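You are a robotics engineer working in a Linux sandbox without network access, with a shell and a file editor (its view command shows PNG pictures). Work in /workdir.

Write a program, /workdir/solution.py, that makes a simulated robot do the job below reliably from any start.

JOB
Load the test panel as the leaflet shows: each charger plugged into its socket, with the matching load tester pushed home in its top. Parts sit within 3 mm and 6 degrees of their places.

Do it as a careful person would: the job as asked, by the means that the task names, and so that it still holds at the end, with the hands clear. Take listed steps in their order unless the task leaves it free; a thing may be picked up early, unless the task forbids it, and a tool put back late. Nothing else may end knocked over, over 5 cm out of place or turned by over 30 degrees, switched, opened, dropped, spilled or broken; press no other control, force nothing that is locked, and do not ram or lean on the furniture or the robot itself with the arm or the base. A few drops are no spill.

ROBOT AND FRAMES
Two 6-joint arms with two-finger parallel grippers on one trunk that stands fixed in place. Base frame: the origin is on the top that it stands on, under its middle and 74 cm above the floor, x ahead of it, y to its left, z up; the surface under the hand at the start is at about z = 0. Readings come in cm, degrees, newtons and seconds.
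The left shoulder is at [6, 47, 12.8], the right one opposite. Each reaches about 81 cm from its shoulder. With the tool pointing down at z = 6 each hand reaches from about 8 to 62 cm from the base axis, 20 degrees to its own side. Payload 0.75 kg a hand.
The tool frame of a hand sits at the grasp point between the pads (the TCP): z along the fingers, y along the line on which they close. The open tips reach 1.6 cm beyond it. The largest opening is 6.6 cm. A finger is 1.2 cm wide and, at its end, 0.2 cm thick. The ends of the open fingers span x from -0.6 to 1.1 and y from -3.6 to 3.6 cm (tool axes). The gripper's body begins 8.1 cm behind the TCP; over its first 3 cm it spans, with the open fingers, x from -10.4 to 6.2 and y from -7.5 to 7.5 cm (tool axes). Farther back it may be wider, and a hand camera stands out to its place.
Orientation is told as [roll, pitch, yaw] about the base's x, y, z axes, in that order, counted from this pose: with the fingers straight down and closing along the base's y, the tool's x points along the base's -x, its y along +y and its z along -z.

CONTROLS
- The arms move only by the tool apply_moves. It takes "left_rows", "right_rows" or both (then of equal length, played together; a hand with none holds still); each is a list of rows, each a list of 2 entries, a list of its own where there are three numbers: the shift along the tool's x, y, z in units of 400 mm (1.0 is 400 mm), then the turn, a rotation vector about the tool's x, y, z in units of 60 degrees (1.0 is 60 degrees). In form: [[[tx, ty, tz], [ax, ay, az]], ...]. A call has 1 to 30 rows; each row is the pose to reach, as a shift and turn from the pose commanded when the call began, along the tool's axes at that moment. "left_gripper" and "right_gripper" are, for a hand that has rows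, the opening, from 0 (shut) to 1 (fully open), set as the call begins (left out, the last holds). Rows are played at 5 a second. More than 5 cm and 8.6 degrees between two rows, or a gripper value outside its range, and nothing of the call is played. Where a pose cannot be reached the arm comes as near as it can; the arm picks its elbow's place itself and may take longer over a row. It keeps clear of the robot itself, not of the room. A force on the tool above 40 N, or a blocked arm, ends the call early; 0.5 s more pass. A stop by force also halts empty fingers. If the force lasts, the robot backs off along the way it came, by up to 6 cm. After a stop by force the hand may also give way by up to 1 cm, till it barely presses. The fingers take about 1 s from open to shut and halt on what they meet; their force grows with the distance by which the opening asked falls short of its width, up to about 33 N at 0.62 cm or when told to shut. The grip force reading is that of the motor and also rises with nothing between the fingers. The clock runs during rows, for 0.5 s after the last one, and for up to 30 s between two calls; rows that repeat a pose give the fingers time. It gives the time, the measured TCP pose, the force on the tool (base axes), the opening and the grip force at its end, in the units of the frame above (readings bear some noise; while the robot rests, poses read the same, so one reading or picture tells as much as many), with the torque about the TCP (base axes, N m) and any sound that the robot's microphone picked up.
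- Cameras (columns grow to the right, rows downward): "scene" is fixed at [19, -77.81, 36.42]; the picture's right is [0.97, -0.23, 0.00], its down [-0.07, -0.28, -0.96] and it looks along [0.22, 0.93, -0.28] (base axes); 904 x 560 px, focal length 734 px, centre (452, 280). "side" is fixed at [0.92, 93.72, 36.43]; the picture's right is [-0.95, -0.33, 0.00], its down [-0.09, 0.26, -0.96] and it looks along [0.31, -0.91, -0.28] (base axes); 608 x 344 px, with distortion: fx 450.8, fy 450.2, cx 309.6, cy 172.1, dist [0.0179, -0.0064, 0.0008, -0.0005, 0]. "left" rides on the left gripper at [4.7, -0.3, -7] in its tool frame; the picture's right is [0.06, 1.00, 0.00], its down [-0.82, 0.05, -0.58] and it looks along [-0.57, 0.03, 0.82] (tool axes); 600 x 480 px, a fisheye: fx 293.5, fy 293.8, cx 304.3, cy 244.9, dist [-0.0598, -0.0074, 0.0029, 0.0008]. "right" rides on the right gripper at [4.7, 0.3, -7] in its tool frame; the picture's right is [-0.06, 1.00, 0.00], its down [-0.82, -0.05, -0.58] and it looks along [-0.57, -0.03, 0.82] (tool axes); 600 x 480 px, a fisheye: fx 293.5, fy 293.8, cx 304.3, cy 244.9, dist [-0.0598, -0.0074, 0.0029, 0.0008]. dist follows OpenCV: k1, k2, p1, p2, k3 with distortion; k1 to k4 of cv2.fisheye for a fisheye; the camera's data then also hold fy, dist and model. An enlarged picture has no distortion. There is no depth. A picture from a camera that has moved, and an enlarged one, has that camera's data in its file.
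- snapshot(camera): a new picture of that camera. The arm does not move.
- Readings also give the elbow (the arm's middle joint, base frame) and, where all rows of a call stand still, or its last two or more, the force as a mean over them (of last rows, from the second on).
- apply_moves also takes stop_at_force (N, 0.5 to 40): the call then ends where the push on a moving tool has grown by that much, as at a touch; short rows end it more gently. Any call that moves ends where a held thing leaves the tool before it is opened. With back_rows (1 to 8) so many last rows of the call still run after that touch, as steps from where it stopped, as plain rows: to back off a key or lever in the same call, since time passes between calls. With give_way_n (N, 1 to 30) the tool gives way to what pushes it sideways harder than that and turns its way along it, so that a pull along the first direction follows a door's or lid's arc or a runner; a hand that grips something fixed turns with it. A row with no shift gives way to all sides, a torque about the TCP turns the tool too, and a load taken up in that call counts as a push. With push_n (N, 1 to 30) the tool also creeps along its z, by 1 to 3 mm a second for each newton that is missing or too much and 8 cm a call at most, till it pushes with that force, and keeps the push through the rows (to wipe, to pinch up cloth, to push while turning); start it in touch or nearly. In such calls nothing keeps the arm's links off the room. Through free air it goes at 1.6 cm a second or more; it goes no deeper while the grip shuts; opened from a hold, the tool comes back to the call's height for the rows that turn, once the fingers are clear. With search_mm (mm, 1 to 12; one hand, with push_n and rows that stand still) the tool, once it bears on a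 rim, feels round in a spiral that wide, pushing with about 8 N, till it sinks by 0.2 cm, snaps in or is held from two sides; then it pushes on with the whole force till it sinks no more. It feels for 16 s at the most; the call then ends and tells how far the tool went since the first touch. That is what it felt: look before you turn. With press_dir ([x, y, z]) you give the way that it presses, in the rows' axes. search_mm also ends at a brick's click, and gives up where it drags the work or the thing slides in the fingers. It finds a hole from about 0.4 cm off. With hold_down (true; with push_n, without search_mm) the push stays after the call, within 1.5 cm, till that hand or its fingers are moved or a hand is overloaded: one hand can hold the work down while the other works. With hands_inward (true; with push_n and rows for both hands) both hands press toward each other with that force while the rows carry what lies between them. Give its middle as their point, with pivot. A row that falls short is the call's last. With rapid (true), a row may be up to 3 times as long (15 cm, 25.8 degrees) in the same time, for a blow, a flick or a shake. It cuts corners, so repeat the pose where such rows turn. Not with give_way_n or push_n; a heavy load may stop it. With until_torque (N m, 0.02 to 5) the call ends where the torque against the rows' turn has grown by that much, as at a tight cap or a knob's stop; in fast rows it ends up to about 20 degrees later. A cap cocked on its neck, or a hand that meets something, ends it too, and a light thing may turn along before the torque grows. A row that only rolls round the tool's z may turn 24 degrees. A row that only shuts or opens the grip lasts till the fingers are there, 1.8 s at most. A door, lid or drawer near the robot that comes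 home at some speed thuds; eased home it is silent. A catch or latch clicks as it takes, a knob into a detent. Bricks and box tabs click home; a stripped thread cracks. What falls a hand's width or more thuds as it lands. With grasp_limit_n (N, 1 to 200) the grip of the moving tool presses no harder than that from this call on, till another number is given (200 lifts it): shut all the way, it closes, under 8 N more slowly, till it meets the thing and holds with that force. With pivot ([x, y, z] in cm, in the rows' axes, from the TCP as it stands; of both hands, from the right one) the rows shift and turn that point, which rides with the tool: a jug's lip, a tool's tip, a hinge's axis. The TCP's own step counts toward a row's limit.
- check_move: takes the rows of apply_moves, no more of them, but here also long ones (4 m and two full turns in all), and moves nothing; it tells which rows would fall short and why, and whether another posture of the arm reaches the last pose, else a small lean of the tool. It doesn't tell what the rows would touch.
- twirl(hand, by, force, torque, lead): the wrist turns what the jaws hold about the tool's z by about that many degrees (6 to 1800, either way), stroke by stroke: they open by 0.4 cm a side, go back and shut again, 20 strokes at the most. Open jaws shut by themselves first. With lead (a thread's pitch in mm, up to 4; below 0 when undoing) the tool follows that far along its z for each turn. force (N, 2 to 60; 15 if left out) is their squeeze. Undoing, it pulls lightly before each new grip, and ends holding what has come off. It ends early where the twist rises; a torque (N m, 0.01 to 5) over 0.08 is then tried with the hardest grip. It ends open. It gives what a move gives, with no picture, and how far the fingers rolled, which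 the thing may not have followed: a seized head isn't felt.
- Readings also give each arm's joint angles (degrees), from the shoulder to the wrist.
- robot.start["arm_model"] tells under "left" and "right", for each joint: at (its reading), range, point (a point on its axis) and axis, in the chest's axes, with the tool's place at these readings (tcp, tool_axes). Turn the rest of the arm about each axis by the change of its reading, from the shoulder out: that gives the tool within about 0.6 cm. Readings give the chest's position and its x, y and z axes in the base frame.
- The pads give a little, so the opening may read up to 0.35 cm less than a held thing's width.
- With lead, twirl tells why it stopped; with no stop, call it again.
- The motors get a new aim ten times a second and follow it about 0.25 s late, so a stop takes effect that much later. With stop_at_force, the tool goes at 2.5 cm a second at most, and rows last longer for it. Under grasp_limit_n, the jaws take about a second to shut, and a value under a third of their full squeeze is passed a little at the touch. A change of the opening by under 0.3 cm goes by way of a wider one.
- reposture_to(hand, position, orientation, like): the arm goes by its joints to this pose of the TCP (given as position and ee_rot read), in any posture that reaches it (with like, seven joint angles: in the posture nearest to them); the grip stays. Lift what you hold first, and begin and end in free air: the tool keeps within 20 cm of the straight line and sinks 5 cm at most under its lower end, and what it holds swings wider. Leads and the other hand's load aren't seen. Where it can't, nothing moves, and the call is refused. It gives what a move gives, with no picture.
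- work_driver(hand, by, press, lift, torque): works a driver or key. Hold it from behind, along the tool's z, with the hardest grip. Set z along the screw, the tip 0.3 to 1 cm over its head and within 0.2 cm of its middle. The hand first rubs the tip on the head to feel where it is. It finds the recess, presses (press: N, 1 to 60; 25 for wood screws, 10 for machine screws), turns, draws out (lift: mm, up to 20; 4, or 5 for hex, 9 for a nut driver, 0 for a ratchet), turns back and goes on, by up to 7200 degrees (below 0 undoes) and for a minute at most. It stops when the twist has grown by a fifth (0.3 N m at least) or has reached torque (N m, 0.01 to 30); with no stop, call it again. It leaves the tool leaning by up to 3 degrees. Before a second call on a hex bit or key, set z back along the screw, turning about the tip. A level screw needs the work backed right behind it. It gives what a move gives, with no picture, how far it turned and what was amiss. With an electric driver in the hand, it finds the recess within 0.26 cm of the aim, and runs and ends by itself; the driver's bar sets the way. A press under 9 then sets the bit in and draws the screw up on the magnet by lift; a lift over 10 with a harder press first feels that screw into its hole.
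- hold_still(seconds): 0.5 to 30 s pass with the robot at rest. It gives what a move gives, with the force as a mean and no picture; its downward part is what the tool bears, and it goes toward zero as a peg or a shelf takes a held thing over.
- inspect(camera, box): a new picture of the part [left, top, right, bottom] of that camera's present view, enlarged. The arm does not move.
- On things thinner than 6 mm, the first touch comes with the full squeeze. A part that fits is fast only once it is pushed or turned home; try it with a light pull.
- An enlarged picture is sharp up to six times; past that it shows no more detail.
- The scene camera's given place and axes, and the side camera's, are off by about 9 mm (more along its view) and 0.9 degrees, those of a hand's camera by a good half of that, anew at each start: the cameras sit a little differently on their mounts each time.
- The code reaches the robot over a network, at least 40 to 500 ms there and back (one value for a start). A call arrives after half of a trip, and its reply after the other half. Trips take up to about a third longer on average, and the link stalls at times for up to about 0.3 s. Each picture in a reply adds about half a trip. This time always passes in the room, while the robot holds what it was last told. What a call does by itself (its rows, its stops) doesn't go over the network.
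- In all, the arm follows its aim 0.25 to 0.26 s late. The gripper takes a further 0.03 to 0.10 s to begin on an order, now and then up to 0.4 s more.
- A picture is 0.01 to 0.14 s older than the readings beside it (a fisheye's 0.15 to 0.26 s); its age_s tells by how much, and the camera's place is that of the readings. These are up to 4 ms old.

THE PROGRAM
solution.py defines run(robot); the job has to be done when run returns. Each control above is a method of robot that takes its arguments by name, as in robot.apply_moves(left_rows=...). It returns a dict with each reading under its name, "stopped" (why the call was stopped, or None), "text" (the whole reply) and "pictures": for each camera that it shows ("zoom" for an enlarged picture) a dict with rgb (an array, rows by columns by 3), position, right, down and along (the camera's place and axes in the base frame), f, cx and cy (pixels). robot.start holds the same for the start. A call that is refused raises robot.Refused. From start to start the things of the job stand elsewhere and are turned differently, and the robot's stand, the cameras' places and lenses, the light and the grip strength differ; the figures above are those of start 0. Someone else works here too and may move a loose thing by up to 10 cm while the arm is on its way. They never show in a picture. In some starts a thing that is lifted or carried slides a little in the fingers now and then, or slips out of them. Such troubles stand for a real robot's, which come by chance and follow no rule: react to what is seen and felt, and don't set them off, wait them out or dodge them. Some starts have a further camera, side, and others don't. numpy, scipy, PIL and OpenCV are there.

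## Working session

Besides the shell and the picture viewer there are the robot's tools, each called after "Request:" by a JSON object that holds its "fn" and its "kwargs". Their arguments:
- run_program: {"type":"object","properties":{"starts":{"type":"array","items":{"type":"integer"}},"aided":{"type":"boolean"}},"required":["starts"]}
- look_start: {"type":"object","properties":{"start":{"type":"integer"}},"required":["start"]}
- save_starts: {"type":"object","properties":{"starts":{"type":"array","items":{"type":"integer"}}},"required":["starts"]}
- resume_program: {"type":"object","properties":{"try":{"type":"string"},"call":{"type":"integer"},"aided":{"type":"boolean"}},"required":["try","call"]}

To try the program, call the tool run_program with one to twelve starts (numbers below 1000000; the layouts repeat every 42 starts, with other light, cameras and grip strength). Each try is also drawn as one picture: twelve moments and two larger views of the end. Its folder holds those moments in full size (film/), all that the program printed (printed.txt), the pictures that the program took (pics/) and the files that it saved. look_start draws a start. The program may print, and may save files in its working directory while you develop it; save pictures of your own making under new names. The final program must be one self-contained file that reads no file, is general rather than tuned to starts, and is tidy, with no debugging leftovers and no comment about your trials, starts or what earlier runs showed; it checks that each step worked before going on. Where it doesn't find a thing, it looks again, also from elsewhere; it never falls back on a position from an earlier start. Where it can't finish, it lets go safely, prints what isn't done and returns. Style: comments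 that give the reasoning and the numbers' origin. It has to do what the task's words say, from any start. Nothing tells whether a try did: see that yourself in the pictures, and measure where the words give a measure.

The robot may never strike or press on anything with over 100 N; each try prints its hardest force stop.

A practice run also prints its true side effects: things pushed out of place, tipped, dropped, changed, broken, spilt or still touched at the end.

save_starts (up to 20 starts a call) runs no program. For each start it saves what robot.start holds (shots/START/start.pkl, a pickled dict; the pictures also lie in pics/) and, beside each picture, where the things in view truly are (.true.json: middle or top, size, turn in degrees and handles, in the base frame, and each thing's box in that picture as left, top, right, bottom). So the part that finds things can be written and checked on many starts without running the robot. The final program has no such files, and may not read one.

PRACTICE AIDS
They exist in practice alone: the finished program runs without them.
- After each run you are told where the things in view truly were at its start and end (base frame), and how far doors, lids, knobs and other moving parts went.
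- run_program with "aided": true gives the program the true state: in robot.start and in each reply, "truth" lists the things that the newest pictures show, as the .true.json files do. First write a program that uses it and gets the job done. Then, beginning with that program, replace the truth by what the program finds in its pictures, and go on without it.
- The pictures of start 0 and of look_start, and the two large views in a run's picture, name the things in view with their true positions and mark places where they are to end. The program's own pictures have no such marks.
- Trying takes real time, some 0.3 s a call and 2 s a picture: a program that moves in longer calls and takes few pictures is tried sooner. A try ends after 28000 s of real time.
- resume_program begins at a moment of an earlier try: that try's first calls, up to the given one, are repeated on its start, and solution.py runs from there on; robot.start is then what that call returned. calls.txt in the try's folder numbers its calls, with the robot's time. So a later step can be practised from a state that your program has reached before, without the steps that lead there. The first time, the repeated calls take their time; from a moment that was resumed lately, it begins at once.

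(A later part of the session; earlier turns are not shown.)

```bash
cd /workdir; md5sum solution.py; ls runs | tail -30; ls runs/057_start655582 runs/057_start655582/pics runs/057_start655582/film; cat runs/057_start655582/printed.txt
```

```text
9c64bb89d7658a6e792858b3997f3ea4  solution.py
050_start730311
051_start730311
052_start216705
052_start343578
052_start72221
052_start893989
053_start156648
053_start340193
053_start512515
053_start646413
054_start141203
054_start524870
054_start749194
054_start790701
055_start622667
055_start623406
055_start641683
055_start771206
056_start254941
056_start262198
056_start699741
056_start809250
057_start655582
057_start705351
057_start845802
057_start867683
058_start130378
058_start257048
058_start418374
058_start615437
runs/057_start655582:
calls.txt
film
film.png
pics
printed.txt
solution.py

runs/057_start655582/film:
00_0s.png
01_48s.png
02_106s.png
03_161s.png
04_237s.png
05_382s.png
06_533s.png
07_830s.png
08_974s.png
09_1139s.png
10_1406s.png
11_1571s.png

runs/057_start655582/pics:
000_left.json
000_left.png
000_right.json
000_right.png
000_scene.json
000_scene.png
000_side.json
000_side.png
006_left.json
006_left.png
008_left.json
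008_left.png
011_left.json
011_left.png
014_left.json
014_left.png
016_left.json
016_left.png
019_left.json
019_left.png
023_right.json
023_right.png
025_right.json
025_right.png
028_right.json
028_right.png
030_right.json
030_right.png
034_right.json
034_right.png
037_right.json
037_right.png
039_right.json
039_right.png
042_right.json
042_right.png
047_left.json
047_left.png
049_left.json
049_left.png
052_left.json
052_left.png
054_left.json
054_left.png
057_left.json
057_left.png
059_left.json
059_left.png
062_left.json
062_left.png
066_right.json
066_right.png
069_right.json
069_right.png
072_zoom.json
072_zoom.png
075_right.json
075_right.png
077_right.json
077_right.png
081_left.json
081_left.png
083_left.json
083_left.png
086_left.json
086_left.png
088_left.json
088_left.png
091_left.json
091_left.png
093_left.json
093_left.png
095_left.json
095_left.png
099_right.json
099_right.png
101_right.json
101_right.png
104_right.json
104_right.png
107_left.json
107_left.png
110_left.json
110_left.png
113_right.json
113_right.png
116_right.json
116_right.png
120_zoom.json
120_zoom.png
122_zoom.json
122_zoom.png
126_zoom.json
126_zoom.png
136_zoom.json
136_zoom.png
137_left.json
137_left.png
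145_zoom.json
145_zoom.png
147_zoom.json
147_zoom.png
149_zoom.json
149_zoom.png
153_zoom.json
153_zoom.png
161_zoom.json
161_zoom.png
162_left.json
162_left.png
170_zoom.json
170_zoom.png
172_zoom.json
172_zoom.png
176_zoom.json
176_zoom.png
185_zoom.json
185_zoom.png
188_right.json
188_right.png
189_zoom.json
189_zoom.png
191_left.json
191_left.png
198_zoom.json
198_zoom.png
201_zoom.json
201_zoom.png
203_zoom.json
203_zoom.png
206_zoom.json
206_zoom.png
218_zoom.json
218_zoom.png
219_left.json
219_left.png
226_zoom.json
226_zoom.png
229_zoom.json
229_zoom.png
231_zoom.json
231_zoom.png
234_zoom.json
234_zoom.png
243_zoom.json
243_zoom.png
244_left.json
244_left.png
251_zoom.json
251_zoom.png
253_zoom.json
253_zoom.png
257_zoom.json
257_zoom.png
266_zoom.json
266_zoom.png
269_right.json
269_right.png
270_zoom.json
270_zoom.png
272_left.json
272_left.png
279_zoom.json
279_zoom.png
281_zoom.json
281_zoom.png
283_zoom.json
283_zoom.png
287_zoom.json
287_zoom.png
295_zoom.json
295_zoom.png
296_left.json
296_left.png
304_zoom.json
304_zoom.png
306_zoom.json
306_zoom.png
309_zoom.json
309_zoom.png
319_zoom.json
319_zoom.png
320_left.json
320_left.png
327_zoom.json
327_zoom.png
330_right.json
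330_right.png
332_right.json
332_right.png
336_left.json
336_left.png
338_left.json
338_left.png
340_left.json
340_left.png
342_left.json
342_left.png
344_left.json
344_left.png
346_left.json
346_left.png
348_left.json
348_left.png
351_right.json
351_right.png
353_right.json
353_right.png
357_zoom.json
357_zoom.png
359_zoom.json
359_zoom.png
362_zoom.json
362_zoom.png
370_zoom.json
370_zoom.png
371_left.json
371_left.png
379_zoom.json
379_zoom.png
381_zoom.json
381_zoom.png
383_zoom.json
383_zoom.png
385_zoom.json
385_zoom.png
387_zoom.json
387_zoom.png
390_right.json
390_right.png
392_right.json
392_right.png
396_left.json
396_left.png
398_left.json
398_left.png
400_left.json
400_left.png
402_left.json
402_left.png
404_left.json
404_left.png
406_left.json
406_left.png
408_left.json
408_left.png
411_right.json
411_right.png
413_right.json
413_right.png
417_zoom.json
417_zoom.png
419_zoom.json
419_zoom.png
421_zoom.json
421_zoom.png
423_zoom.json
423_zoom.png
425_zoom.json
425_zoom.png
427_zoom.json
427_zoom.png
429_zoom.json
429_zoom.png
431_zoom.json
431_zoom.png
434_zoom.json
434_zoom.png
437_zoom.json
437_zoom.png
439_zoom.json
439_zoom.png
441_right.json
441_right.png
443_right.json
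443_right.png
445_right.json
445_right.png
448_left.json
448_left.png
450_left.json
450_left.png
453_left.json
453_left.png
455_left.json
455_left.png
457_left.json
457_left.png
459_left.json
459_left.png
462_right.json
462_right.png
464_right.json
464_right.png
466_right.json
466_right.png
469_left.json
469_left.png
472_right.json
472_right.png
475_right.json
475_right.png
478_zoom.json
478_zoom.png
480_zoom.json
480_zoom.png
483_right.json
483_right.png
485_right.json
485_right.png
488_left.json
488_left.png
490_left.json
490_left.png
493_left.json
493_left.png
495_left.json
495_left.png
497_left.json
497_left.png
499_left.json
499_left.png
501_left.json
501_left.png
504_right.json
504_right.png
506_right.json
506_right.png
509_zoom.json
509_zoom.png
511_zoom.json
511_zoom.png
515_zoom.json
515_zoom.png
517_zoom.json
517_zoom.png
520_zoom.json
520_zoom.png
522_zoom.json
522_zoom.png
525_right.json
525_right.png
527_right.json
527_right.png
530_left.json
530_left.png
532_left.json
532_left.png
534_left.json
534_left.png
536_left.json
536_left.png
538_left.json
538_left.png
541_left.json
541_left.png
543_left.json
543_left.png
546_right.json
546_right.png
548_right.json
548_right.png
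550_right.json
550_right.png
553_left.json
553_left.png
556_right.json
556_right.png
558_right.json
558_right.png
560_right.json
560_right.png
563_right.json
563_right.png
566_left.json
566_left.png
568_left.json
568_left.png
570_left.json
570_left.png
572_left.json
572_left.png
574_left.json
574_left.png
576_left.json
576_left.png
578_left.json
578_left.png
581_right.json
581_right.png
583_right.json
583_right.png
586_zoom.json
586_zoom.png
589_zoom.json
589_zoom.png
591_zoom.json
591_zoom.png
593_zoom.json
593_zoom.png
595_zoom.json
595_zoom.png
598_zoom.json
598_zoom.png
600_zoom.json
600_zoom.png
602_right.json
602_right.png
604_right.json
604_right.png
606_right.json
606_right.png
609_left.json
609_left.png
611_left.json
611_left.png
613_left.json
613_left.png
616_left.json
616_left.png
618_left.json
618_left.png
620_left.json
620_left.png
623_right.json
623_right.png
625_right.json
625_right.png
627_right.json
627_right.png
630_left.json
630_left.png
633_right.json
633_right.png
635_right.json
635_right.png
638_zoom.json
638_zoom.png
641_zoom.json
641_zoom.png
643_zoom.json
643_zoom.png
645_zoom.json
645_zoom.png
648_right.json
648_right.png
650_right.json
650_right.png
653_left.json
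653_left.png
655_left.json
655_left.png
657_left.json
657_left.png
659_left.json
659_left.png
661_left.json
661_left.png
663_left.json
663_left.png
665_left.json
665_left.png
668_right.json
668_right.png
670_right.json
670_right.png
674_zoom.json
674_zoom.png
676_zoom.json
676_zoom.png
678_zoom.json
678_zoom.png
680_zoom.json
680_zoom.png
682_zoom.json
682_zoom.png
684_zoom.json
684_zoom.png
686_zoom.json
686_zoom.png
689_zoom.json
689_zoom.png
691_zoom.json
691_zoom.png
693_right.json
693_right.png
695_right.json
695_right.png
698_left.json
698_left.png
700_left.json
700_left.png
702_left.json
702_left.png
705_left.json
705_left.png
707_left.json
707_left.png
709_left.json
709_left.png
711_left.json
711_left.png
714_right.json
714_right.png
716_right.json
716_right.png
718_right.json
718_right.png
721_left.json
721_left.png
724_right.json
724_right.png
726_right.json
726_right.png
729_zoom.json
729_zoom.png
731_zoom.json
731_zoom.png
733_zoom.json
733_zoom.png
736_zoom.json
736_zoom.png
738_zoom.json
738_zoom.png
Setback: a charger is missing
Setback: the white charger is not where it was
Setback: a charger is missing
Setback: a charger is missing
Setback: a charger is missing
Setback: a charger is missing
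Not done: the charger at socket 5
Not done: the tester at socket 1, 2, 3
Not done: the tester at socket 4, 5, 6
```

```bash
cd /workdir; wc -l src/*; cat src/60_finding.py
```

```text
     8 src/00_head.py
   160 src/10_geometry.py
   235 src/20_pictures.py
   225 src/30_models.py
   137 src/40_arms.py
   382 src/50_motion.py
   262 src/60_finding.py
   200 src/70_looking.py
   271 src/80_planning.py
   229 src/85_handling.py
   182 src/90_job.py
  2291 total


# ---------------------------------------------------------------- finding things in pictures

BENCH_LOW, BENCH_HIGH = np.array([0.0, -58.0]), np.array([72.0, 62.0])  # what the arms can reach of it


def level_grid(low, high, height, cell):
    xs, ys = (np.arange(a, b, cell) for a, b in zip(low, high))
    return np.stack(np.meshgrid(xs, ys, [height], indexing="ij"), -1)[:, :, 0]


def lay_on(picture, points):
    """The picture's colours at an array of points, and whether it shows each."""
    return picture.sample(picture.project(points)), picture.shows(points.reshape(-1, 3)).reshape(points.shape[:-1])


def peaks(scores, count, spacing):
    """Indices of the highest local maxima."""
    tops = np.argwhere(scores == ndimage.maximum_filter(scores, spacing))
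    found = []
    for top in tops[np.argsort(-scores[tuple(tops.T)])]:
        if all(np.any(np.abs(top - other) > np.divide(spacing, 2)) for other in found):
            found.append(top)
        if len(found) == count:
            break
    return [tuple(top) for top in found]


def guess_panel(picture):
    """Likely poses of the panel: where six discs, brighter than all their surroundings, make its pattern."""
    cell = 0.5
    grid = level_grid(BENCH_LOW, BENCH_HIGH, PANEL_HEIGHT, cell)
    colours, seen = lay_on(picture, grid)
    level = ndimage.uniform_filter(tint(colours)[1], 2)
    around = np.max([np.roll(level, np.rint(3.6 * way[:2] / cell).astype(int), (0, 1))
                     for way in spin(Z, np.arange(0, 360, 45))[:, :3, 0]], 0)
    disc = ndimage.maximum_filter(np.clip(ndimage.uniform_filter(level, 7) - around, 0, 0.2) * seen, 3)
    yaws = np.arange(-40, 41, 4)
    scores = np.stack([sum(np.roll(disc, -np.rint(socket[:2] / cell).astype(int), (0, 1))
                           for socket in apply(spin(Z, yaw), SOCKETS)) for yaw in yaws], -1)
    scores = ndimage.gaussian_filter(scores, 1)
    return [pose(turn(yaws[k] * Z), grid[i, j]) for i, j, k in peaks(scores, 3, (12, 12, 41))]


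def find_furniture(pictures, model, solids):
    """The pose of a piece of furniture: where its outline best parts its paint from other colours."""
    cell = 0.8
    grid = level_grid(BENCH_LOW, BENCH_HIGH, model.level, cell)
    painted, count = np.zeros((2,) + grid.shape[:2])
    for picture in pictures:
        colours, seen = lay_on(picture, grid)
        painted += model.paint(colours) * seen
        count += seen
    share = painted / (count + 0.5) * np.all([solid.clearance(grid) > 0 for solid in solids], 0)
    patch = level_grid((-28, -28), (28.1, 28.1), 0, cell)
    yaws = np.arange(-45, 46, 3)
    scores = []
    for yaw in yaws:
        inside, outside = model.pattern(*np.moveaxis(patch @ turn(yaw * Z), -1, 0)[:2])
        scores.append(cv2.filter2D(share, -1, inside / inside.sum() - outside / outside.sum()))
    scores = np.stack(scores, -1)
    (i, j, k), = peaks(scores, 1, 3)
    guess = pose(turn(yaws[k] * Z), grid[i, j] * (1, 1, 0))
    views = [picture.among(solids, guess[:3, 3], 30) for picture in pictures]
    return max((fit(views, model, guess @ spin(Z, yaw), guess, [1, 1, 0.05, 0.05, 0.05, 3], [1.0, 0.5, 0.25], guess)
                for yaw in (-3, 0, 3)), key=Fit.evidence)


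def read_plan(picture, expected):
    """For each socket its charger's and its tester's colour as the leaflet's drawing has them, if it is clear."""
    found = max((fit([picture], PlanModel(), expected @ shift(x, y, 0), expected, [1, 1, 0.6, 1.5, 1.5, 1.5],
                     [1, 0.6, 0.3, 0.15]) for x in (-1, 0, 1) for y in (-1, 0, 1)), key=Fit.evidence)

    def colour_at(points):
        return np.median(lay_on(picture, apply(found.frame, points))[0], 0)
    gain = 210 / colour_at(np.outer(np.arange(-4, 5), X) - 6.6 * Y)  # by the bare paper beside the drawing
    # A tester is drawn in the middle of its socket, and its charger shows 0.75 cm to either side.
    spots = {"charger": corners((-0.3, -0.75, 0), (0.3, 0.75, 0)), "tester": np.zeros((1, 3))}
    layout = []
    for socket in SOCKETS:
        layout.append({})
        for kind, offsets in spots.items():
            colour = gain * colour_at(socket * PlanModel.SCALE + offsets)
            names = [name for name, model in MODELS.items() if model.kind == kind and PAINTS[name](colour) > 0.5]
            if len(names) != 1 or found.support < 0.6:
                return None
            layout[-1][kind] = MODELS[names[0]]
    return layout


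class Sight:
    """A picture sorted into paints, leaving out what the known things hide or could be taken for."""

    STEP = 4  # pixels to a cell of the coarse maps

    def __init__(self, picture, bench, without=()):
        self.picture, self.maps, self.solids, self.props = picture, {}, bench.solids(without), bench.props(without)
        columns, rows = (np.arange(0, size, self.STEP) for size in picture.size)
        pixels = np.stack(np.meshgrid(columns, rows), -1).astype(float)
        far = picture.eye + 200 * picture.rays(pixels)
        self.depth = np.full(pixels.shape[:2], 200, np.float32)

        def clear_of(solids):
            depth = np.min([200 * solid.entry(picture.eye, far, 0.25) for solid in solids], 0)
            np.minimum(self.depth, depth, out=self.depth)
            return depth > 200
        clear = picture.frames(pixels) & clear_of(picture.blockers + [bench.furniture["leaflet"]])
        self.usable = dict.fromkeys(PAINTS, clear)
        on_panel = apply(inverse(bench.calibration.panel()), picture.on_level(pixels, PANEL_HEIGHT))[..., :2]
        discs = norm(on_panel[..., None, :] - SOCKETS[:, :2]).min(-1) < DISC_RADIUS + 0.3
        sides = ~clear_of([bench.panel_solid()]) & np.any(np.abs(on_panel) > PANEL_HALF - 0.3, -1)
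        self.usable["white"] = clear & ~discs
        dark = bench.robot + [bench.furniture["tray"], bench.furniture["rack"]]
        self.usable["black"] = clear & ~sides & clear_of(dark)
        for part in bench.parts:
            if part not in without:
                self.usable[part.model.colour] = self.usable[part.model.colour] & clear_of(part.solids())

    def rate(self, points, colours, blur=0.1):
        """For each colour, how much each point shows it and how far the picture can tell; the blur is in cm."""
        picture = self.picture
        pixels, distances = picture.project(points), norm(points - picture.eye)
        blur = max(round(blur * picture.focal[0] / distances.mean()), 0.7)
        in_front = picture.sample(pixels / self.STEP, self.depth) > distances - 0.5
        for colour in colours:
            if colour not in self.maps:
                usable = cv2.warpAffine(self.usable[colour].astype(np.float32), self.STEP * np.eye(2, 3), picture.size)
                self.maps[colour] = np.dstack([usable * PAINTS[colour](picture.rgb), usable]).astype(np.float16)
            if (colour, blur) not in self.maps:
                self.maps[colour, blur] = cv2.GaussianBlur(self.maps[colour].astype(np.float32), (0, 0), blur)
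        return np.array([np.moveaxis(picture.sample(pixels, self.maps[colour, blur]), -1, 0) * in_front
                         for colour in colours])


def likely_places(sights, bench, colours):
    """For each colour, places that show it from every side, the likeliest first.

    Only places close enough above the bench or a thing for a part to lie there are tried.
    """
    low = bench.calibration.panel()[0, 3] + BENCH_FRONT, BENCH_LOW[1]  # a part that has fallen can lie anywhere
    grid = np.stack([level_grid(low, BENCH_HIGH, height, 0.7) for height in np.arange(0.7, 13, 1.1)], 2)
    points = grid.reshape(-1, 1, 3)
    possible = np.minimum(least_clearance(points, bench.props(), 4), points[:, 0, 2] + 1) < 4
    possible &= least_clearance(points, bench.robot + [bench.furniture["wall"]], 2) > 1
    places = []
    for painted, known in sum(sight.rate(points[possible, 0], colours) for sight in sights):
        share = np.zeros(len(points))
        share[possible] = (painted / (known + 0.7)) ** 3
        share = ndimage.gaussian_filter(share.reshape(grid.shape[:3]), (1, 1, 0.6), mode="constant")
        places.append([grid[top] for top in peaks(share, 5, (9, 9, 9)) if share[top] > 0.03])
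    return places


def silhouette(sights, model, frames, place):
    """For a pose or a stack of poses, the painted and the whole area that the body covers in the pictures."""
    points = apply(frames, model.skin)
    patches = model.patches @ np.swapaxes(frames[..., :3, :3], -1, -2)
    total = 0
    for sight in sights:
        ways = (sight.picture.eye - points) / norm(sight.picture.eye - place)
        area = np.maximum(dot(patches, ways), 0) / norm(ways) ** 3
        total = total + np.sum(area * sight.rate(points, [model.colour], 0.14 * model.half[1])[0], -1)
    return total


def varied(sights, place, colour, count):
    """Up to so many of the sights that show a place, the nearest first and from differing sides."""
    block = place + corners((-1.5, -1.5, 0), (1.5, 1.5, 1.5))
    worth = np.array([sight.rate(block, [colour])[0, 1].mean() for sight in sights])
    ways = np.array([sight.picture.eye - place for sight in sights])
    worth = worth * (worth > 0.3) / norm(ways)
    chosen = []
    while len(chosen) < count and worth.max() > 0:
        chosen.append(sights[np.argmax(worth)])
        worth = worth * np.minimum(angle_between(ways, ways[np.argmax(worth)]) / 40, 1).round(2)
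    return chosen


def climb(sights, model, frames, freedom):
    """Let poses climb to their best silhouettes, by shifts and turns in the base's axes. The best come first."""
    place = frames[0, :3, 3]
    for size, share in ((1, 1), (1, 1), (0.7, 0.6), (0.6, 0.6), (0.5, 0.7), (0.4, 1), (0.3, 1)):
        steps = (size * np.diag(np.repeat([0.6, 16], 3)))[freedom]
        nudges = from_twist(np.vstack([steps[:1] * 0, steps, -steps]))
        tried = pose(nudges[:, :3, :3] @ frames[:, None, :3, :3], frames[:, None, :3, 3] + nudges[:, :3, 3])
        painted, whole = silhouette(sights, model, tried, place)
        scores = painted - 0.4 * whole
        up, down = np.split(scores[:, 1:] - scores[:, :1], 2, 1)
        step = 0.8 * np.clip((up - down) / np.maximum(-2 * (up + down), 1e-3), -1, 1) @ steps  # a parabola's top
        frames = pose(turn(step[:, 3:]) @ frames[:, :3, :3], frames[:, :3, 3] + step[:, :3])
        frames = frames[np.argsort(-scores.max(1))[:max(3, int(share * len(frames)))]]
    return frames


def resting_guesses(sights, model, place):
    """The best silhouette for each way that a box can rest: upright, flat and on its edge."""
    return [climb(sights, model, moved(spin(Z, np.arange(0, 180, 22.5)) @ rest, place), [0, 1, 2, 5])[0]
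            for rest in (pose(), spin(Y, 90), spin(X, 90))]


def leaning_guesses(sights, model, place, resting):
    """The three best silhouettes among leaning poses that differ from the resting ones."""
    leaning = spin(Z, np.arange(0, 360, 30))[:, None] @ np.array([spin(Y, 45), spin(X, 45), spin(X, 45) @ spin(Y, 90)])
    guesses = []
    for frame in climb(sights, model, np.concatenate([resting, moved(leaning.reshape(-1, 4, 4), place)]), range(6)):
        if all(np.abs(np.diag(frame.T @ other)[:3]).min() < 0.98 for other in resting + guesses):
            guesses.append(frame)
    return guesses[:3]


def unrest(model, frame, props):
    """By how much, beyond the fit's own error, a part would float, or sink into the bench or the panel."""
    body, points = apply(frame, model.body.points), apply(frame, np.concatenate([model.points, model.skin]))
    floats = min(points[:, 2].min(), least_clearance(points[None], props, 5)[0])
    sinks = -min(points[:, 2].min(), props[0].clearance(body).min())
    return max(floats - 0.4, sinks - 0.4, 0)


class Find:
    """Where a part seems to be.

    `merit` is the edges' support, cut down if the outline is not filled with the part's paint; a true
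    pose has 0.5 to 0.85. `lead` is how much better the edges bear out this pose than any with the stem
    pointing another way; shadows and print have next to none.
    """

    def __init__(self, frame, merit=0.0, lead=0.0):
        self.frame, self.merit, self.lead = frame, merit, lead

    def sure(self):
        return self.merit > 0.48 and self.lead > 1.0


def locate(sights, model, place, hint=None):
    """The best pose of a part near a place, however it lies.

    The hint is tried first, then resting poses, then leaning ones, till one fits well. The edges decide
    among them: they tell the width from the height and the stem's end from the other.
    """
    sights = varied(sights, place, model.colour, 6)
    if len(sights) < 2:
        return Find(shift(*place), 0.3)  # too little seen to say either way
    views, fits = [sight.picture.among(sight.solids, place, 6) for sight in sights], []

    def settle(guesses):
        """Fit from each guess, and tell the best fit so far."""
        for guess in guesses:
            found = fit(views, model, guess, guess, [1, 1, 1, 15, 15, 15], [0.6, 0.45, 0.3])
            fits.append((found.evidence() - 3 * unrest(model, found.frame, sights[0].props), found))
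        fits.sort(key=lambda pair: -pair[0])
        return fits[0][1]
    if hint is None or settle([hint]).support < 0.68:
        resting = resting_guesses(sights, model, place)
        if settle(resting + [resting[1] @ spin(X, 90)]).support < 0.68:
            settle(leaning_guesses(sights, model, place, resting))
            settle([found.frame @ spin(X, 180) for _, found in fits[:3]])
    settle(fits[0][1].frame @ spin(X, [90, 180, 270]))
    best = settle([fits[0][1].frame])
    rival = max([score for score, found in fits if angle_between(found.frame[:3, 2], best.frame[:3, 2]) > 30] + [0])
    painted, whole = silhouette(sights, model, best.frame, place)
    return Find(best.frame, best.support * min(painted / (whole + 5) / 0.62, 1), fits[0][0] - rival)
```

```bash
cd /workdir; cat src/70_looking.py
```

```text
# ---------------------------------------------------------------- looking round

def direction(azimuth, elevation):
    return turn(azimuth * Z) @ turn(-elevation * Y) @ X


class Scout:
    """Takes the hand cameras to good places and keeps the bench's model up to date."""

    def __init__(self, arms, bench):
        self.arms, self.bench, self.calibration = arms, bench, bench.calibration
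        self.pictures = []  # the wide views of the survey
        self.calibrated = False

    def go_to_see(self, target, way, distance, arms=None, **wishes):
        """Bring the better placed camera to where it sees the target. Returns that arm, if one gets there."""
        options = []
        for arm in arms or self.arms:
            posture, miss = arm.vantage(target, way, distance, **wishes)
            if posture is not None:
                options.append((miss + norm(target - arm.chain.shoulder) / 30, arm.hand, arm, posture))
        for _, _, arm, posture in sorted(options):
            if arm.other.part is None:
                arm.other.park()
            with contextlib.suppress(NoWay):
                arm.travel(posture, rest=3)  # the rest lets the arm and the late picture come to a stand
                return arm
        return None

    def sight_panel(self, picture):
        """Fit the panel in a picture and calibrate by it. Tells whether that was possible."""
        calibration, pivot = self.calibration, pose(place=picture.tool[:3, 3])
        expected = calibration.panel()
        view = picture.among(self.bench.solids(), expected[:3, 3], 18)
        view.blockers = [solid for solid in view.blockers if solid.clearance(apply(expected, [-Z]))[0] > 0]
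        found = Fit(expected)
        if calibration.knows_panel:
            found = fit([view], PanelModel(), expected, pivot, [1, 1, 1, 2, 2, 2], [0.8, 0.4, 0.2, 0.1])
        if found.support < 0.72 and self.bench.floor == Bench.UNSEEN:
            spread = [3, 3, 3, 5, 5, 5]
            rough = max((fit([picture], PanelModel(False), guess, pivot, spread, [1.5, 1, 0.5])
                         for guess in guess_panel(picture)), key=lambda result: result.support * result.count)
            found = fit([picture], PanelModel(), rough.frame, pivot, spread, [0.4, 0.2, 0.1])
        if found.support < 0.65 or found.count < (120 if calibration.knows_panel else 380):
            return False
        if not calibration.knows_panel:
            calibration.values[-3:] = *found.frame[:2, 3], heading(found.frame[:3, 0])
            calibration.knows_panel = True
        learnt = picture.arm.learn(picture, found, pivot)
        picture.arm.place(picture)
        return learnt

    def wide_view(self, target, way, distance, arms=None, **wishes):
        """Add a view to the survey. Tells whether it also served to calibrate the arm."""
        arm = self.go_to_see(target, way, distance, arms, **wishes)
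        if arm is None:
            return False
        self.pictures.append(arm.look())
        return self.sight_panel(self.pictures[-1])

    def calibrate(self):
        """Find the panel and learn from it how each arm and camera is off."""
        for arm in self.arms:
            if not arm.find_mount(arm.picture(arm.robot.start["pictures"][arm.hand])):
                arm.grip(OPEN)
                arm.find_mount(arm.look())
            arm.slide(arm.chain.forward(arm.raised(arm.joints, max(34 - arm.tool[2, 3], 1))), pace=3.0)
        for arm in self.arms:
            for x, y in ((27, 0), (30, 18), (18, 8), (42, 5), (30, -15)):
                if not self.calibration.knows_panel:
                    self.wide_view(np.array([x, y * arm.side, 5]), direction(90 * arm.side, 65), 42, [arm])
            if not self.calibration.knows_panel:
                continue
            # Views from differing sides and with the wrist rolled far both ways tell the joints' offsets apart.
            views = ((90, 55, 0), (140, 50, 100), (60, 60, -80), (110, 80, -130), (170, 50, 30),
                     (100, 45, 130), (70, 70, 60), (130, 65, -40))
            good = 0
            for azimuth, elevation, roll in views:
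                if good < 5:
                    good += self.wide_view(self.calibration.panel()[:3, 3], direction(azimuth * arm.side, elevation),
                                           38, [arm], roll=roll)
            if good < 3:
                raise Setback(f"the {arm.hand} camera does not make out the panel")
        if not self.calibration.knows_panel:
            raise Setback("the panel is not to be seen")
        self.balance()
        self.calibrated = True

    def sweep(self, slant, thorough):
        """Wide views of the bench from above, if need be into its corners, and of the panel from the sides."""
        spots = [(14, -25), (42, -25), (46, 0), (48, 22), (46, 46), (28, 50), (18, 32), (12, 12)]
        if thorough:
            spots += [(-4, 20), (-4, -20), (28, -50), (55, -40)]
        for x, y in spots:
            self.wide_view(np.array([x, y, 0.0]), direction(60 * slant + 4 * y, 88 - 12 * slant), 42)
        for y, azimuth in ((20, 170), (0, 90), (-22, -160), (-26, -50)):
            self.wide_view(apply(self.calibration.panel(), (4, y, 0)), direction(azimuth + 25 * slant, 58), 34)

    def balance(self):
        """Scale each camera's colours so that the panel's top has its usual blue-grey."""
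        points = apply(self.calibration.panel(), np.outer(np.arange(-11, 12), Y))
        for arm in self.arms:
            own = [picture for picture in self.pictures if picture.arm is arm]
            colours = [colours[seen] for colours, seen in (lay_on(picture, points) for picture in own)]
            if own:
                arm.gain = arm.gain * PANEL_COLOUR / np.median(np.concatenate(colours), 0)
            for picture in own:
                arm.place(picture)

    def find_furniture(self):
        """Put the leaflet, the tray and the rack into the bench's model. Tells whether all were clear."""
        bench, solids, clear = self.bench, self.bench.robot + [self.bench.panel_solid()], True
        bench.furniture.update({name: solid.at(self.calibration.panel()) for name, solid in FIXTURES.items()})
        for model in FURNITURE:
            found = find_furniture(self.pictures, model, solids)
            clear &= found.support > 0.5  # clutter bears out about a third of a wrong outline
            if found.support > 0.5 or model.name not in bench.furniture:
                bench.furniture[model.name] = model.solid.at(found.frame)
                if model.name == "leaflet":
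                    bench.leaflet = found.frame
            solids.append(bench.furniture[model.name])
        return clear

    def find_parts(self, wanted):
        """Find the loose parts anew; `wanted` lists their models. Tells whether all were found."""
        bench, doubts = self.bench, []
        bench.parts = [part for part in bench.parts if part.socket is not None]
        sights = [Sight(picture, bench) for picture in self.pictures]
        models = list(dict.fromkeys(wanted))

        def missing(model):
            return wanted.count(model) - sum(part.model is model and part.socket is None for part in bench.parts)

        def is_new(found, model):
            return all(norm(part.place - found.frame[:3, 3]) > model.half[0] for part in bench.parts)
        for model, places in zip(models, likely_places(sights, bench, [model.colour for model in models])):
            for place in places:
                if missing(model) > 0:
                    found = locate(sights, model, place)
                    if found.sure() and is_new(found, model):
                        bench.parts.append(Part(model, found.frame))
                    else:
                        doubts.append((found.merit, len(doubts), Part(model, found.frame)))
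        for merit, _, part in sorted(doubts, reverse=True):
            if merit > 0.2 and missing(part.model) > 0:
                found = self.look_closely(part)
                if found.merit > 0.45 and is_new(found, part.model):
                    bench.parts.append(Part(part.model, found.frame))
        return not any(missing(model) > 0 for model in wanted)

    def look_closely(self, part):
        """Take enlarged views of a part from several sides till its pose is beyond doubt."""
        nearest = min(self.arms, key=lambda arm: norm(arm.chain.shoulder - part.place))
        azimuth = heading(nearest.chain.shoulder - part.place)
        sights, found = [], Find(part.frame)
        for swing, elevation in ((50, 55), (-50, 55), (180, 75), (110, 50), (-110, 50)):
            arm = self.go_to_see(part.place, direction(azimuth + swing, elevation), 24, without=[part])
            if arm is not None:
                sights.append(Sight(arm.look(part.place, 15), self.bench, without=[part]))
            if arm is not None and len(sights) > 1:
                found = locate(sights, part.model, part.place, part.frame)
                if found.merit < 0.25 or found.sure():
                    break
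        return found

    def glance(self, arm, part):
        """The part's pose by one picture from where the arm is, or None if it is not there."""
        sight = Sight(arm.look(part.place, 12), self.bench, without=[part])
        # One picture tells little about depth and tilt, so those stay much as they were.
        found = fit([sight.picture.among(sight.solids, part.place, 6)], part.model, part.frame, shift(*part.place),
                    [0.4, 0.4, 0.06, 0.7, 0.7, 2], [0.7, 0.45, 0.25, 0.15])
        painted, whole = silhouette([sight], part.model, found.frame, part.place)
        if found.support < (0.3 if painted > 0.45 * whole - 1 else 0.62):
            return None
        return found.frame if found.support > 0.5 else part.frame

    def see_from_the_side(self, holder):
        """The free hand's picture, if it can get one, of what the other holds, from about the line of the grip."""
        place, across = holder.load[:3, 3], holder.tool[:3, 1]
        across = across * np.sign(across @ (holder.other.chain.shoulder - place))
        for way in (across, -across):  # from its own side first
            arm = self.go_to_see(place, direction(heading(way), 25), 24, [holder.other], without=[holder.part])
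            if arm is not None:
                self.sight_panel(arm.look())
                picture = arm.look(place, 14).among(self.bench.solids([holder.part]), place, 6)
                arm.park()
                return [picture]
        return []

    def read_leaflet(self):
        """For each socket, the models of the charger and of the tester that belong there."""
        plan = self.bench.leaflet @ PlanModel.ON_LEAFLET
        for azimuth, elevation in ((180, 45), (215, 45), (150, 55), (180, 70)):
            arm = self.go_to_see(plan[:3, 3], self.bench.leaflet[:3, :3] @ direction(azimuth, elevation), 27)
            layout = arm and read_plan(arm.look(plan[:3, 3], 22), plan)
            if layout:
                return layout
        raise Setback("the leaflet cannot be read")
```

```bash
cd /workdir; cat src/90_job.py src/85_handling.py
```

```text
# ---------------------------------------------------------------- the job

# The leaflet's four steps, by socket index. Within a step the order is free: chargers end with the
# socket that both arms reach best, as it serves as a rest till then; testers start far from the rack,
# so that the slanted hand never has to pass over one.
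STEPS = (("charger", (2, 1, 0)), ("charger", (5, 4, 3)), ("tester", (0, 1, 2)), ("tester", (3, 4, 5)))


class Job:
    PATIENCE = 25  # setbacks before it gives up

    def __init__(self, robot):
        self.troubles = Setback, robot.Refused, ValueError  # the last is how numpy fails on a useless picture
        senses = dict(robot.start)
        self.bench = Bench(Calibration(), [Chain(robot.start, hand).shoulder for hand in HANDS])
        self.arms = [Arm(robot, hand, self.bench, senses) for hand in HANDS]
        self.arms[0].other, self.arms[1].other = self.arms[::-1]
        self.scout, self.planner = Scout(self.arms, self.bench), Planner(self.arms, self.bench)
        self.handler = Handler(self.scout, self.planner)
        self.layout, self.up_to_date, self.seat_in_work, self.setbacks = None, False, None, 0
        self.slants = itertools.cycle((0, 1, -1, 2))

    def seat(self, kind, socket):
        return self.bench.calibration.panel() @ shift(*SOCKETS[socket] + SEAT_HEIGHT[kind] * Z)

    def open_steps(self):
        """The steps that are not done, each with its sockets that are not."""
        done = {(part.model.kind, part.socket) for part in self.bench.parts}
        steps = [(kind, [socket for socket in sockets if (kind, socket) not in done]) for kind, sockets in STEPS]
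        return [(kind, sockets) for kind, sockets in steps if sockets]

    def survey(self):
        """Look over the whole bench, each time from other sides, and once more if something is unclear."""
        if self.layout is not None:
            self.scout.pictures.clear()  # things may have moved since
        for last in (False, True):
            self.scout.sweep(next(self.slants), thorough=last)
            if self.scout.find_furniture() or self.layout is not None or last:
                self.bench.floor = 0
                self.layout = self.layout or self.scout.read_leaflet()
                wanted = [self.layout[socket][kind] for kind, sockets in self.open_steps() for socket in sockets]
                if self.scout.find_parts(wanted):
                    break
        self.up_to_date = True

    def choose(self, kind, sockets):
        """The next socket and the part for it. One that lies on the panel is in the way, so it goes first."""
        panel = self.bench.panel_solid()
        options = [(socket, part) for socket in sockets for part in self.bench.parts
                   if part.socket is None and part.model is self.layout[socket][kind]]

        def rank(option):
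            socket, part = option
            on_panel = panel.clearance(part.place * (1, 1, 0) + Z) < 0
            return not on_panel, part.failures // 2, sockets.index(socket)
        if not options:
            self.up_to_date, self.setbacks = False, self.setbacks + 4  # it has looked twice already
            raise Setback(f"a {kind} is missing")
        options = [option for option in options if rank(option) == min(map(rank, options))]
        return min(options, key=lambda option: self.planner.direct(option[1], self.seat(kind, option[0])).cost)

    def advance(self, part, socket):
        """Carry a part to its seat, or to a rest from which it can get there."""
        seat = self.seat_in_work = self.seat(part.model.kind, socket)
        found = self.scout.look_closely(part)
        if found.merit < 0.42:
            self.up_to_date = False
            raise Setback(f"the {part} is not where it was")
        part.frame = found.frame
        # A charger that has only stuck is pressed home; if that fails twice, it gets a new grip.
        if part.model.kind == "charger" and started(part.model, part.frame, seat) and part.pushes % 3:
            arm = self.handler.press_home(part)
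        else:
            part.frame = levelled(part.frame)
            carry, to_seat = self.planner.plan(part, seat)
            if carry is None:
                part.failures += 1
                raise Setback(f"no hand can get at the {part}")
            arm = carry.arm
            try:
                self.handler.pick(part, carry)
                if not to_seat:
                    self.handler.lift(arm)
                    self.handler.lay_down(arm, carry.goal)
                    part.rests.append(carry.goal)
                    self.setbacks += len(part.rests) > 2  # two rests are enough to turn it any way
                    return
                self.handler.insert(arm, seat)
            except Setback:
                self.planner.failed.append((arm, carry.tool(0)))
                raise
        part.snapped, part.pushes = arm.snapped, part.pushes + 1
        # A tester has play in its port. Right after the push it is seen to within 1 mm, so one that looks
        # 2 mm aside could be past the job's 3 mm. It is then set in anew, twice at most.
        aside = 0.2 if part.model.kind == "tester" and part.pushes < 3 else np.inf
        if not (part.snapped or part.pushes > 1) or not self.is_home(part, seat, arm, aside):
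            raise Setback(f"the {part} is not home yet")
        part.socket = socket

    def is_home(self, part, seat, arm, aside=np.inf):
        """Whether the pictures show the part in its seat. They can be 3 mm off, on top of the job's 3 mm.

        A snap tells its height. But one can be missed, so a part also counts that looks low enough after
        further pushes: the more of them, the more of those 3 mm it may use.
        """
        def near(frame):
            distance, angle = misfit(frame, seat)
            offset = frame[:3, 3] - seat[:3, 3]
            low = part.snapped or offset[2] < min(0.1 * (part.pushes - 2), 0.3)
            return distance < 0.6 and angle < 7 and norm(offset[:2]) < aside and low
        part.frame = min(seat @ HALF_TURNS, key=lambda frame: apart(frame, part.frame)[1])
        frame = self.scout.glance(arm, part) if part.snapped and arm else None
        if frame is None or not near(frame):
            found = self.scout.look_closely(part)
            if found.merit < 0.42 or not near(found.frame):
                part.frame = found.frame
                return False
        return True

    def confirm(self):
        """A last look at the loaded panel. A tester that is home tells that its charger is, too."""
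        middle = apply(self.bench.calibration.panel(), SEAT_HEIGHT["tester"] * Z)
        arm = self.scout.go_to_see(middle, direction(180, 60), 30)
        for part in self.bench.parts:
            if part.model.kind == "tester" and not self.is_home(part, self.seat("tester", part.socket), arm):
                part.socket = None
                raise Setback(f"the {part} is no longer home")

    def free_hand(self, arm):
        """After a setback, lay down what the hand still holds."""
        if arm.part is None:
            return
        arm.wait(1.0)  # time for the fingers to shut if the part has left them
        if arm.tool[2, 3] < 22:
            arm.slide(arm.chain.forward(arm.raised(arm.joints, LIFT)))
        if arm.gap < 0.7:  # about half of a tester's thickness
            self.bench.parts.remove(arm.part)
            arm.part, self.up_to_date = None, False
        else:
            self.handler.see_load(arm)
            self.handler.lay_down(arm, self.planner.way_out(arm, self.seat_in_work))

    def work(self):
        while self.setbacks < self.PATIENCE:
            part = None
            try:
                for arm in self.arms:
                    self.free_hand(arm)
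                if not self.scout.calibrated:
                    self.scout.calibrate()
                if not self.up_to_date:
                    self.survey()
                if not self.open_steps():
                    self.confirm()
                    return
                socket, part = self.choose(*self.open_steps()[0])
                self.advance(part, socket)
            except self.troubles as trouble:
                print(f"Setback: {trouble}")
                self.setbacks += 1
                if part is not None:
                    part.failures += 1

    def finish(self):
        """Leave the hands empty and clear, and say what is left undone."""
        for step, arm in itertools.product((self.free_hand, self.handler.let_go, Arm.park), self.arms):
            try:
                step(arm)
            except self.troubles as trouble:
                print(f"Setback while clearing the {arm.hand} hand: {trouble}")
        for kind, sockets in self.open_steps():
            print(f"Not done: the {kind} at socket {', '.join(str(socket + 1) for socket in sorted(sockets))}")
        if not self.open_steps():
            print("The panel is loaded.")


def run(robot):
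    job = Job(robot)
    job.work()
    job.finish()


# ---------------------------------------------------------------- handling parts

def started(model, frame, seat):
    """Whether a part stands with its stem some way into its hole."""
    offset = frame[:3, 3] - seat[:3, 3]
    return norm(offset[:2]) < 0.8 and offset[2] < model.stem - 0.4 and misfit(frame, seat)[1] < 15


def levelled(frame):
    """A part that seems to rest within 5 degrees of square, about what a fit can be off, does so exactly."""
    up = max([*frame[:3, :3].T, *-frame[:3, :3].T], key=lambda axis: axis[2])
    tilt = angle_between(up, Z)
    return frame if tilt > 5 else pose(turn(unit(np.cross(up, Z)) * tilt) @ frame[:3, :3], frame[:3, 3])


class LoadView:
    """A hand's own picture of the part that it holds. Between flat pads that can only slide and turn in their plane."""

    SMALL_SLIPS = np.array([*spin(Y, np.arange(-30, 31, 10)), *pose(place=[0.6 * X, -0.6 * X, 0.7 * Z, 1.4 * Z])])
    ALL_SLIPS = np.array([shift(0.8 * x, 0, 0.8 * z) @ spin(Y, 20 * turns)
                          for x, z, turns in itertools.product(range(-4, 5), range(-4, 5), range(-5, 6))])
    SLIDING, TURNING = [0.3, 0.1, 0.3, 0.5, 0.5, 0.5], [0.6, 0.1, 0.6, 1, 10, 1]  # how free a fit is

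    def __init__(self, arm):
        self.own = arm.look(arm.load[:3, 3], 10)
        self.own.blockers = finger_solids(self.own.tool, self.own.gap)
        self.model, self.pads, self.expected = arm.part.model, self.own.tool @ shift(*PAD), self.own.tool @ arm.hold
        self.usual_count = fit([self.own], self.model, self.expected, self.pads, self.SLIDING, [0.5]).count

    def refit(self, frame, spread, side=None, reaches=(0.5, 0.3, 0.18, 0.1)):
        found = fit([side or self.own], self.model, frame, self.pads, spread, reaches)
        if side is None:  # an outline that is largely out of sight fits too easily
            found.support *= min(found.count / (0.8 * self.usual_count + 1), 1)
        return found

    def slipped(self, slips):
        """The poses after those of the slips that leave the part within reach of the fingertips."""
        frames = self.pads @ slips @ inverse(self.pads) @ self.expected
        return list(frames[self.model.body.clearance((inverse(frames) @ self.pads)[:, :3, 3]) < 1.8])

    def likely_poses(self):
        rough = [self.refit(frame, self.TURNING, reaches=[0.6]) for frame in self.slipped(self.ALL_SLIPS)]
        return [found.frame for found in sorted(rough, key=lambda found: -found.support)[:25]]

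    def likelihood(self, found):
        """A part that has both slid and turned is less likely than one that has done either."""
        twist = to_twist(inverse(self.pads) @ found.frame @ inverse(self.expected) @ self.pads)
        return found.support - 0.1 * min(norm(twist[:3]) / 0.45, abs(twist[4]) / 4, 1.5)

    def best(self, guesses):
        return max((self.refit(frame, self.TURNING) for frame in guesses), key=self.likelihood)

    def best_with(self, side, guesses):
        """The fit in a picture from the side and its refit in the own one that are best together."""
        fits = [self.refit(frame, self.TURNING, side) for frame in guesses]
        return max(((found, self.refit(found.frame, self.SLIDING)) for found in fits),
                   key=lambda pair: self.likelihood(pair[0]) + pair[1].support)


class Handler:
    """Picks parts up, lays them down and pushes them home."""

    # Chargers snap home at 20 to 27 N and testers below 15 N; the robot pushes with 30 N at most.
    FORCES = {"charger": (26, 30), "tester": (16, 24)}

    def __init__(self, scout, planner):
        self.scout, self.planner, self.bench = scout, planner, scout.bench

    def widest(self, arm, tool, part, opening):
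        """The fingers open up to 1 cm wider than they must, where that brings them no nearer to anything."""
        openings = np.minimum(opening + np.array([0, 0.5, 1]), OPEN)
        posture, solids = arm.chain.solve(tool[None]), self.bench.solids([part])
        rooms = [arm.room(posture, solids, gap, limit=1.5)[0] for gap in openings]
        return max(gap for gap, room in zip(openings, rooms) if room > min(rooms[0], 1.5) - 0.05)

    def withdraw(self, arm, opening):
        arm.part = None
        arm.grip(opening)
        arm.slide(backed_off(arm.tool), 1.2)

    def pick(self, part, carry):
        """Grip a part where it lies."""
        arm, tool = carry.arm, carry.tool(0)
        opening = self.widest(arm, tool, part, carry.opening)
        arm.other.park()
        arm.grip(opening)
        arm.travel(arm.chain.solve(backed_off(tool)), rest=3)
        # Someone may have moved it meanwhile; this last look also takes out what the calibration misses here.
        frame = self.scout.glance(arm, part)
        if frame is None:
            raise Setback(f"the {part} is no longer where it was")
        tool, part.frame = frame @ inverse(part.frame) @ tool, frame
        try:
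            # Each of the shrinking steps works off what the last one left.
            for distance in (3.5, 2, 0.8, 0):
                if arm.slide(backed_off(tool, distance), 0.4) > 0.8:
                    raise Setback(f"the fingers met something on their way to the {part}")
            place = (inverse(arm.tool) @ tool @ inverse(carry.grasp))[:3, 3]
            arm.grip(0)
            if not -0.45 < arm.gap - carry.width < 0.3:  # the pads give by up to 0.35 cm
                raise Setback(f"the fingers did not close on the {part} as planned")
        except Setback:
            self.withdraw(arm, opening)
            raise
        # Closing has centred the part between the pads and turned it square.
        arm.part, arm.hold, arm.heard = part, pose(carry.grasp[:3, :3].T, place * (1, 0, 1)), ""

    def see_load(self, arm):
        """Measure how the part sits in the fingers. Tells whether it was made out.

        The hand's own camera measures a slide well, but a turn only to about 5 degrees. So at any sign of a
        slip the other hand looks from the side. That gives the turn to 1 degree, while the place, which is up
        to 0.4 cm off from arm to arm, is taken from the own picture.
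        """
        view = LoadView(arm)
        guesses = view.slipped(view.SMALL_SLIPS)
        best, rival = view.refit(view.expected, view.SLIDING), view.best(guesses)
        if best.support < max(0.5, rival.support - 0.05) or apart(best.frame, view.expected)[0] > 0.45:
            guesses += view.likely_poses()
            rival = view.best(guesses)
            if rival.support > best.support + 0.15:
                best = rival
            for picture in self.scout.see_from_the_side(arm):
                side, own = view.best_with(picture, guesses + [rival.frame])
                if side.support + own.support > best.support + 0.4:
                    best = own if own.support > 0.4 else side
        if best.support > 0.4:
            arm.hold = inverse(view.own.tool) @ best.frame
        return best.support > 0.4

    def bring(self, arm, frame, rises):
        """Bring the held part over a pose and lower it to each of the heights in turn.

        Tells whether it did; a part that cannot be made out stays at the first height.
        """
        for _ in range(3):
            planned = self.planner.aim(arm, frame)
            arm.travel(arm.chain.solve(moved(planned, rises[0] * Z)), rest=3)
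            if not self.see_load(arm):
                return False
            self.scout.sight_panel(arm.look())
            tool = self.planner.aim(arm, frame)
            distance, angle = apart(tool, planned)
            if distance < 1 and angle < 8:
                for rise in rises[1:-1]:
                    arm.slide(moved(tool, rise * Z), 0.3)
                arm.slide(moved(tool, rises[-1] * Z))  # this one may end in touch
                return True
        raise Setback(f"the {arm.part} keeps sliding in the fingers")

    def lift(self, arm):
        arm.slide(moved(arm.tool, LIFT * Z), 1.0)
        if arm.gap < 0.7:
            raise Setback(f"the {arm.part} slipped out")

    def release(self, arm):
        arm.part.frame = arm.load
        self.withdraw(arm, self.widest(arm, arm.tool, arm.part, arm.gap + 1.3))

    def let_go(self, arm):
        """Lower what the hand holds, if anything, straight down till it bears on something, and release it."""
        if arm.part is not None:
            for _ in range(4):
                height = arm.tool[2, 3]
                self.push(arm, 6, rows=20)  # a light push, but clear of the force reading's noise
                if height - arm.tool[2, 3] < 4:  # through free air such a push goes 6 cm or more
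                    break
            self.release(arm)

    def lay_down(self, arm, frame):
        if self.bring(arm, frame, (4, 1.6, 0.5, -0.1)):
            self.release(arm)
        else:
            self.let_go(arm)

    def push(self, arm, force, rows=10, **options):
        """Push straight down for so many rows, or as long as a search takes, and ease off again."""
        down = (-arm.aim[2, :3]).tolist()
        if not arm.play([arm.aim] * rows, push_n=force, press_dir=down, **options):
            arm.play([arm.aim] * 6, push_n=1, press_dir=down)

    def insert(self, arm, seat):
        """Push the held part into its seat and let go."""
        part = arm.part
        first, last = self.FORCES[part.model.kind]
        # The readings show the soft arm stretch by half a millimetre as it takes up a push, so it aims that much short.
        short = seat @ shift(0, 0.05 * arm.side, 0)
        for search in (4, 6, 8):
            if part.snapped or not started(part.model, arm.load, seat):  # one that snapped in badly comes out first
                self.lift(arm)
                if not self.bring(arm, short, part.model.stem + np.array([2.5, 1.4, 0.7, 0.22])):
                    break
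                self.push(arm, first, search_mm=search)
                # Without a snap, the hand may have sunk only because the part slid in it.
                if not arm.snapped and not self.see_load(arm):
                    break
            if arm.snapped or started(part.model, arm.load, seat):
                if not arm.snapped:  # the soft arm also pushes sideways, which binds the stem unless it gives way
                    self.push(arm, last, give_way_n=2)
                self.release(arm)
                return
        raise Setback(f"the {part} does not find its hole")

    def press_home(self, part):
        """Right a charger that is wedged in its socket, as with a thumb: on its high side, then on the other.

        Returns the arm that did it.
        """
        level = min(self.bench.calibration.panel() @ HALF_TURNS, key=lambda frame: apart(frame, part.frame)[1])
        top, high_side = pose(level[:3, :3], apply(part.frame, part.model.half[2] * Z)), np.sign(part.frame[2, 1])
        # The shut fingertips bear between the port and the top's rounded edge.
        tools = [top @ shift(0, side * 1.35, 0) @ HALF_TURNS @ pose(HAND_DOWN) @ shift(*-FINGERTIP)
                 for side in (high_side, -high_side)]
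        arm, way = max(itertools.product(self.scout.arms, (0, 1)),
                       key=lambda pair: pair[0].reserve(pair[0].chain.solve(tools[0][pair[1]])))
        arm.other.park()
        arm.grip(0)
        arm.heard = ""
        for tool in (tools[0][way], tools[1][way]):
            if not arm.snapped:
                arm.travel(arm.chain.solve(moved(tool, 2.5 * Z)))
                for rise in (1.2, 0.4):
                    arm.slide(moved(tool, rise * Z), 0.3)
                self.push(arm, self.FORCES["charger"][1])
                arm.slide(moved(tool, LIFT * Z), 1.0)
        arm.grip(OPEN)
        return arm
```

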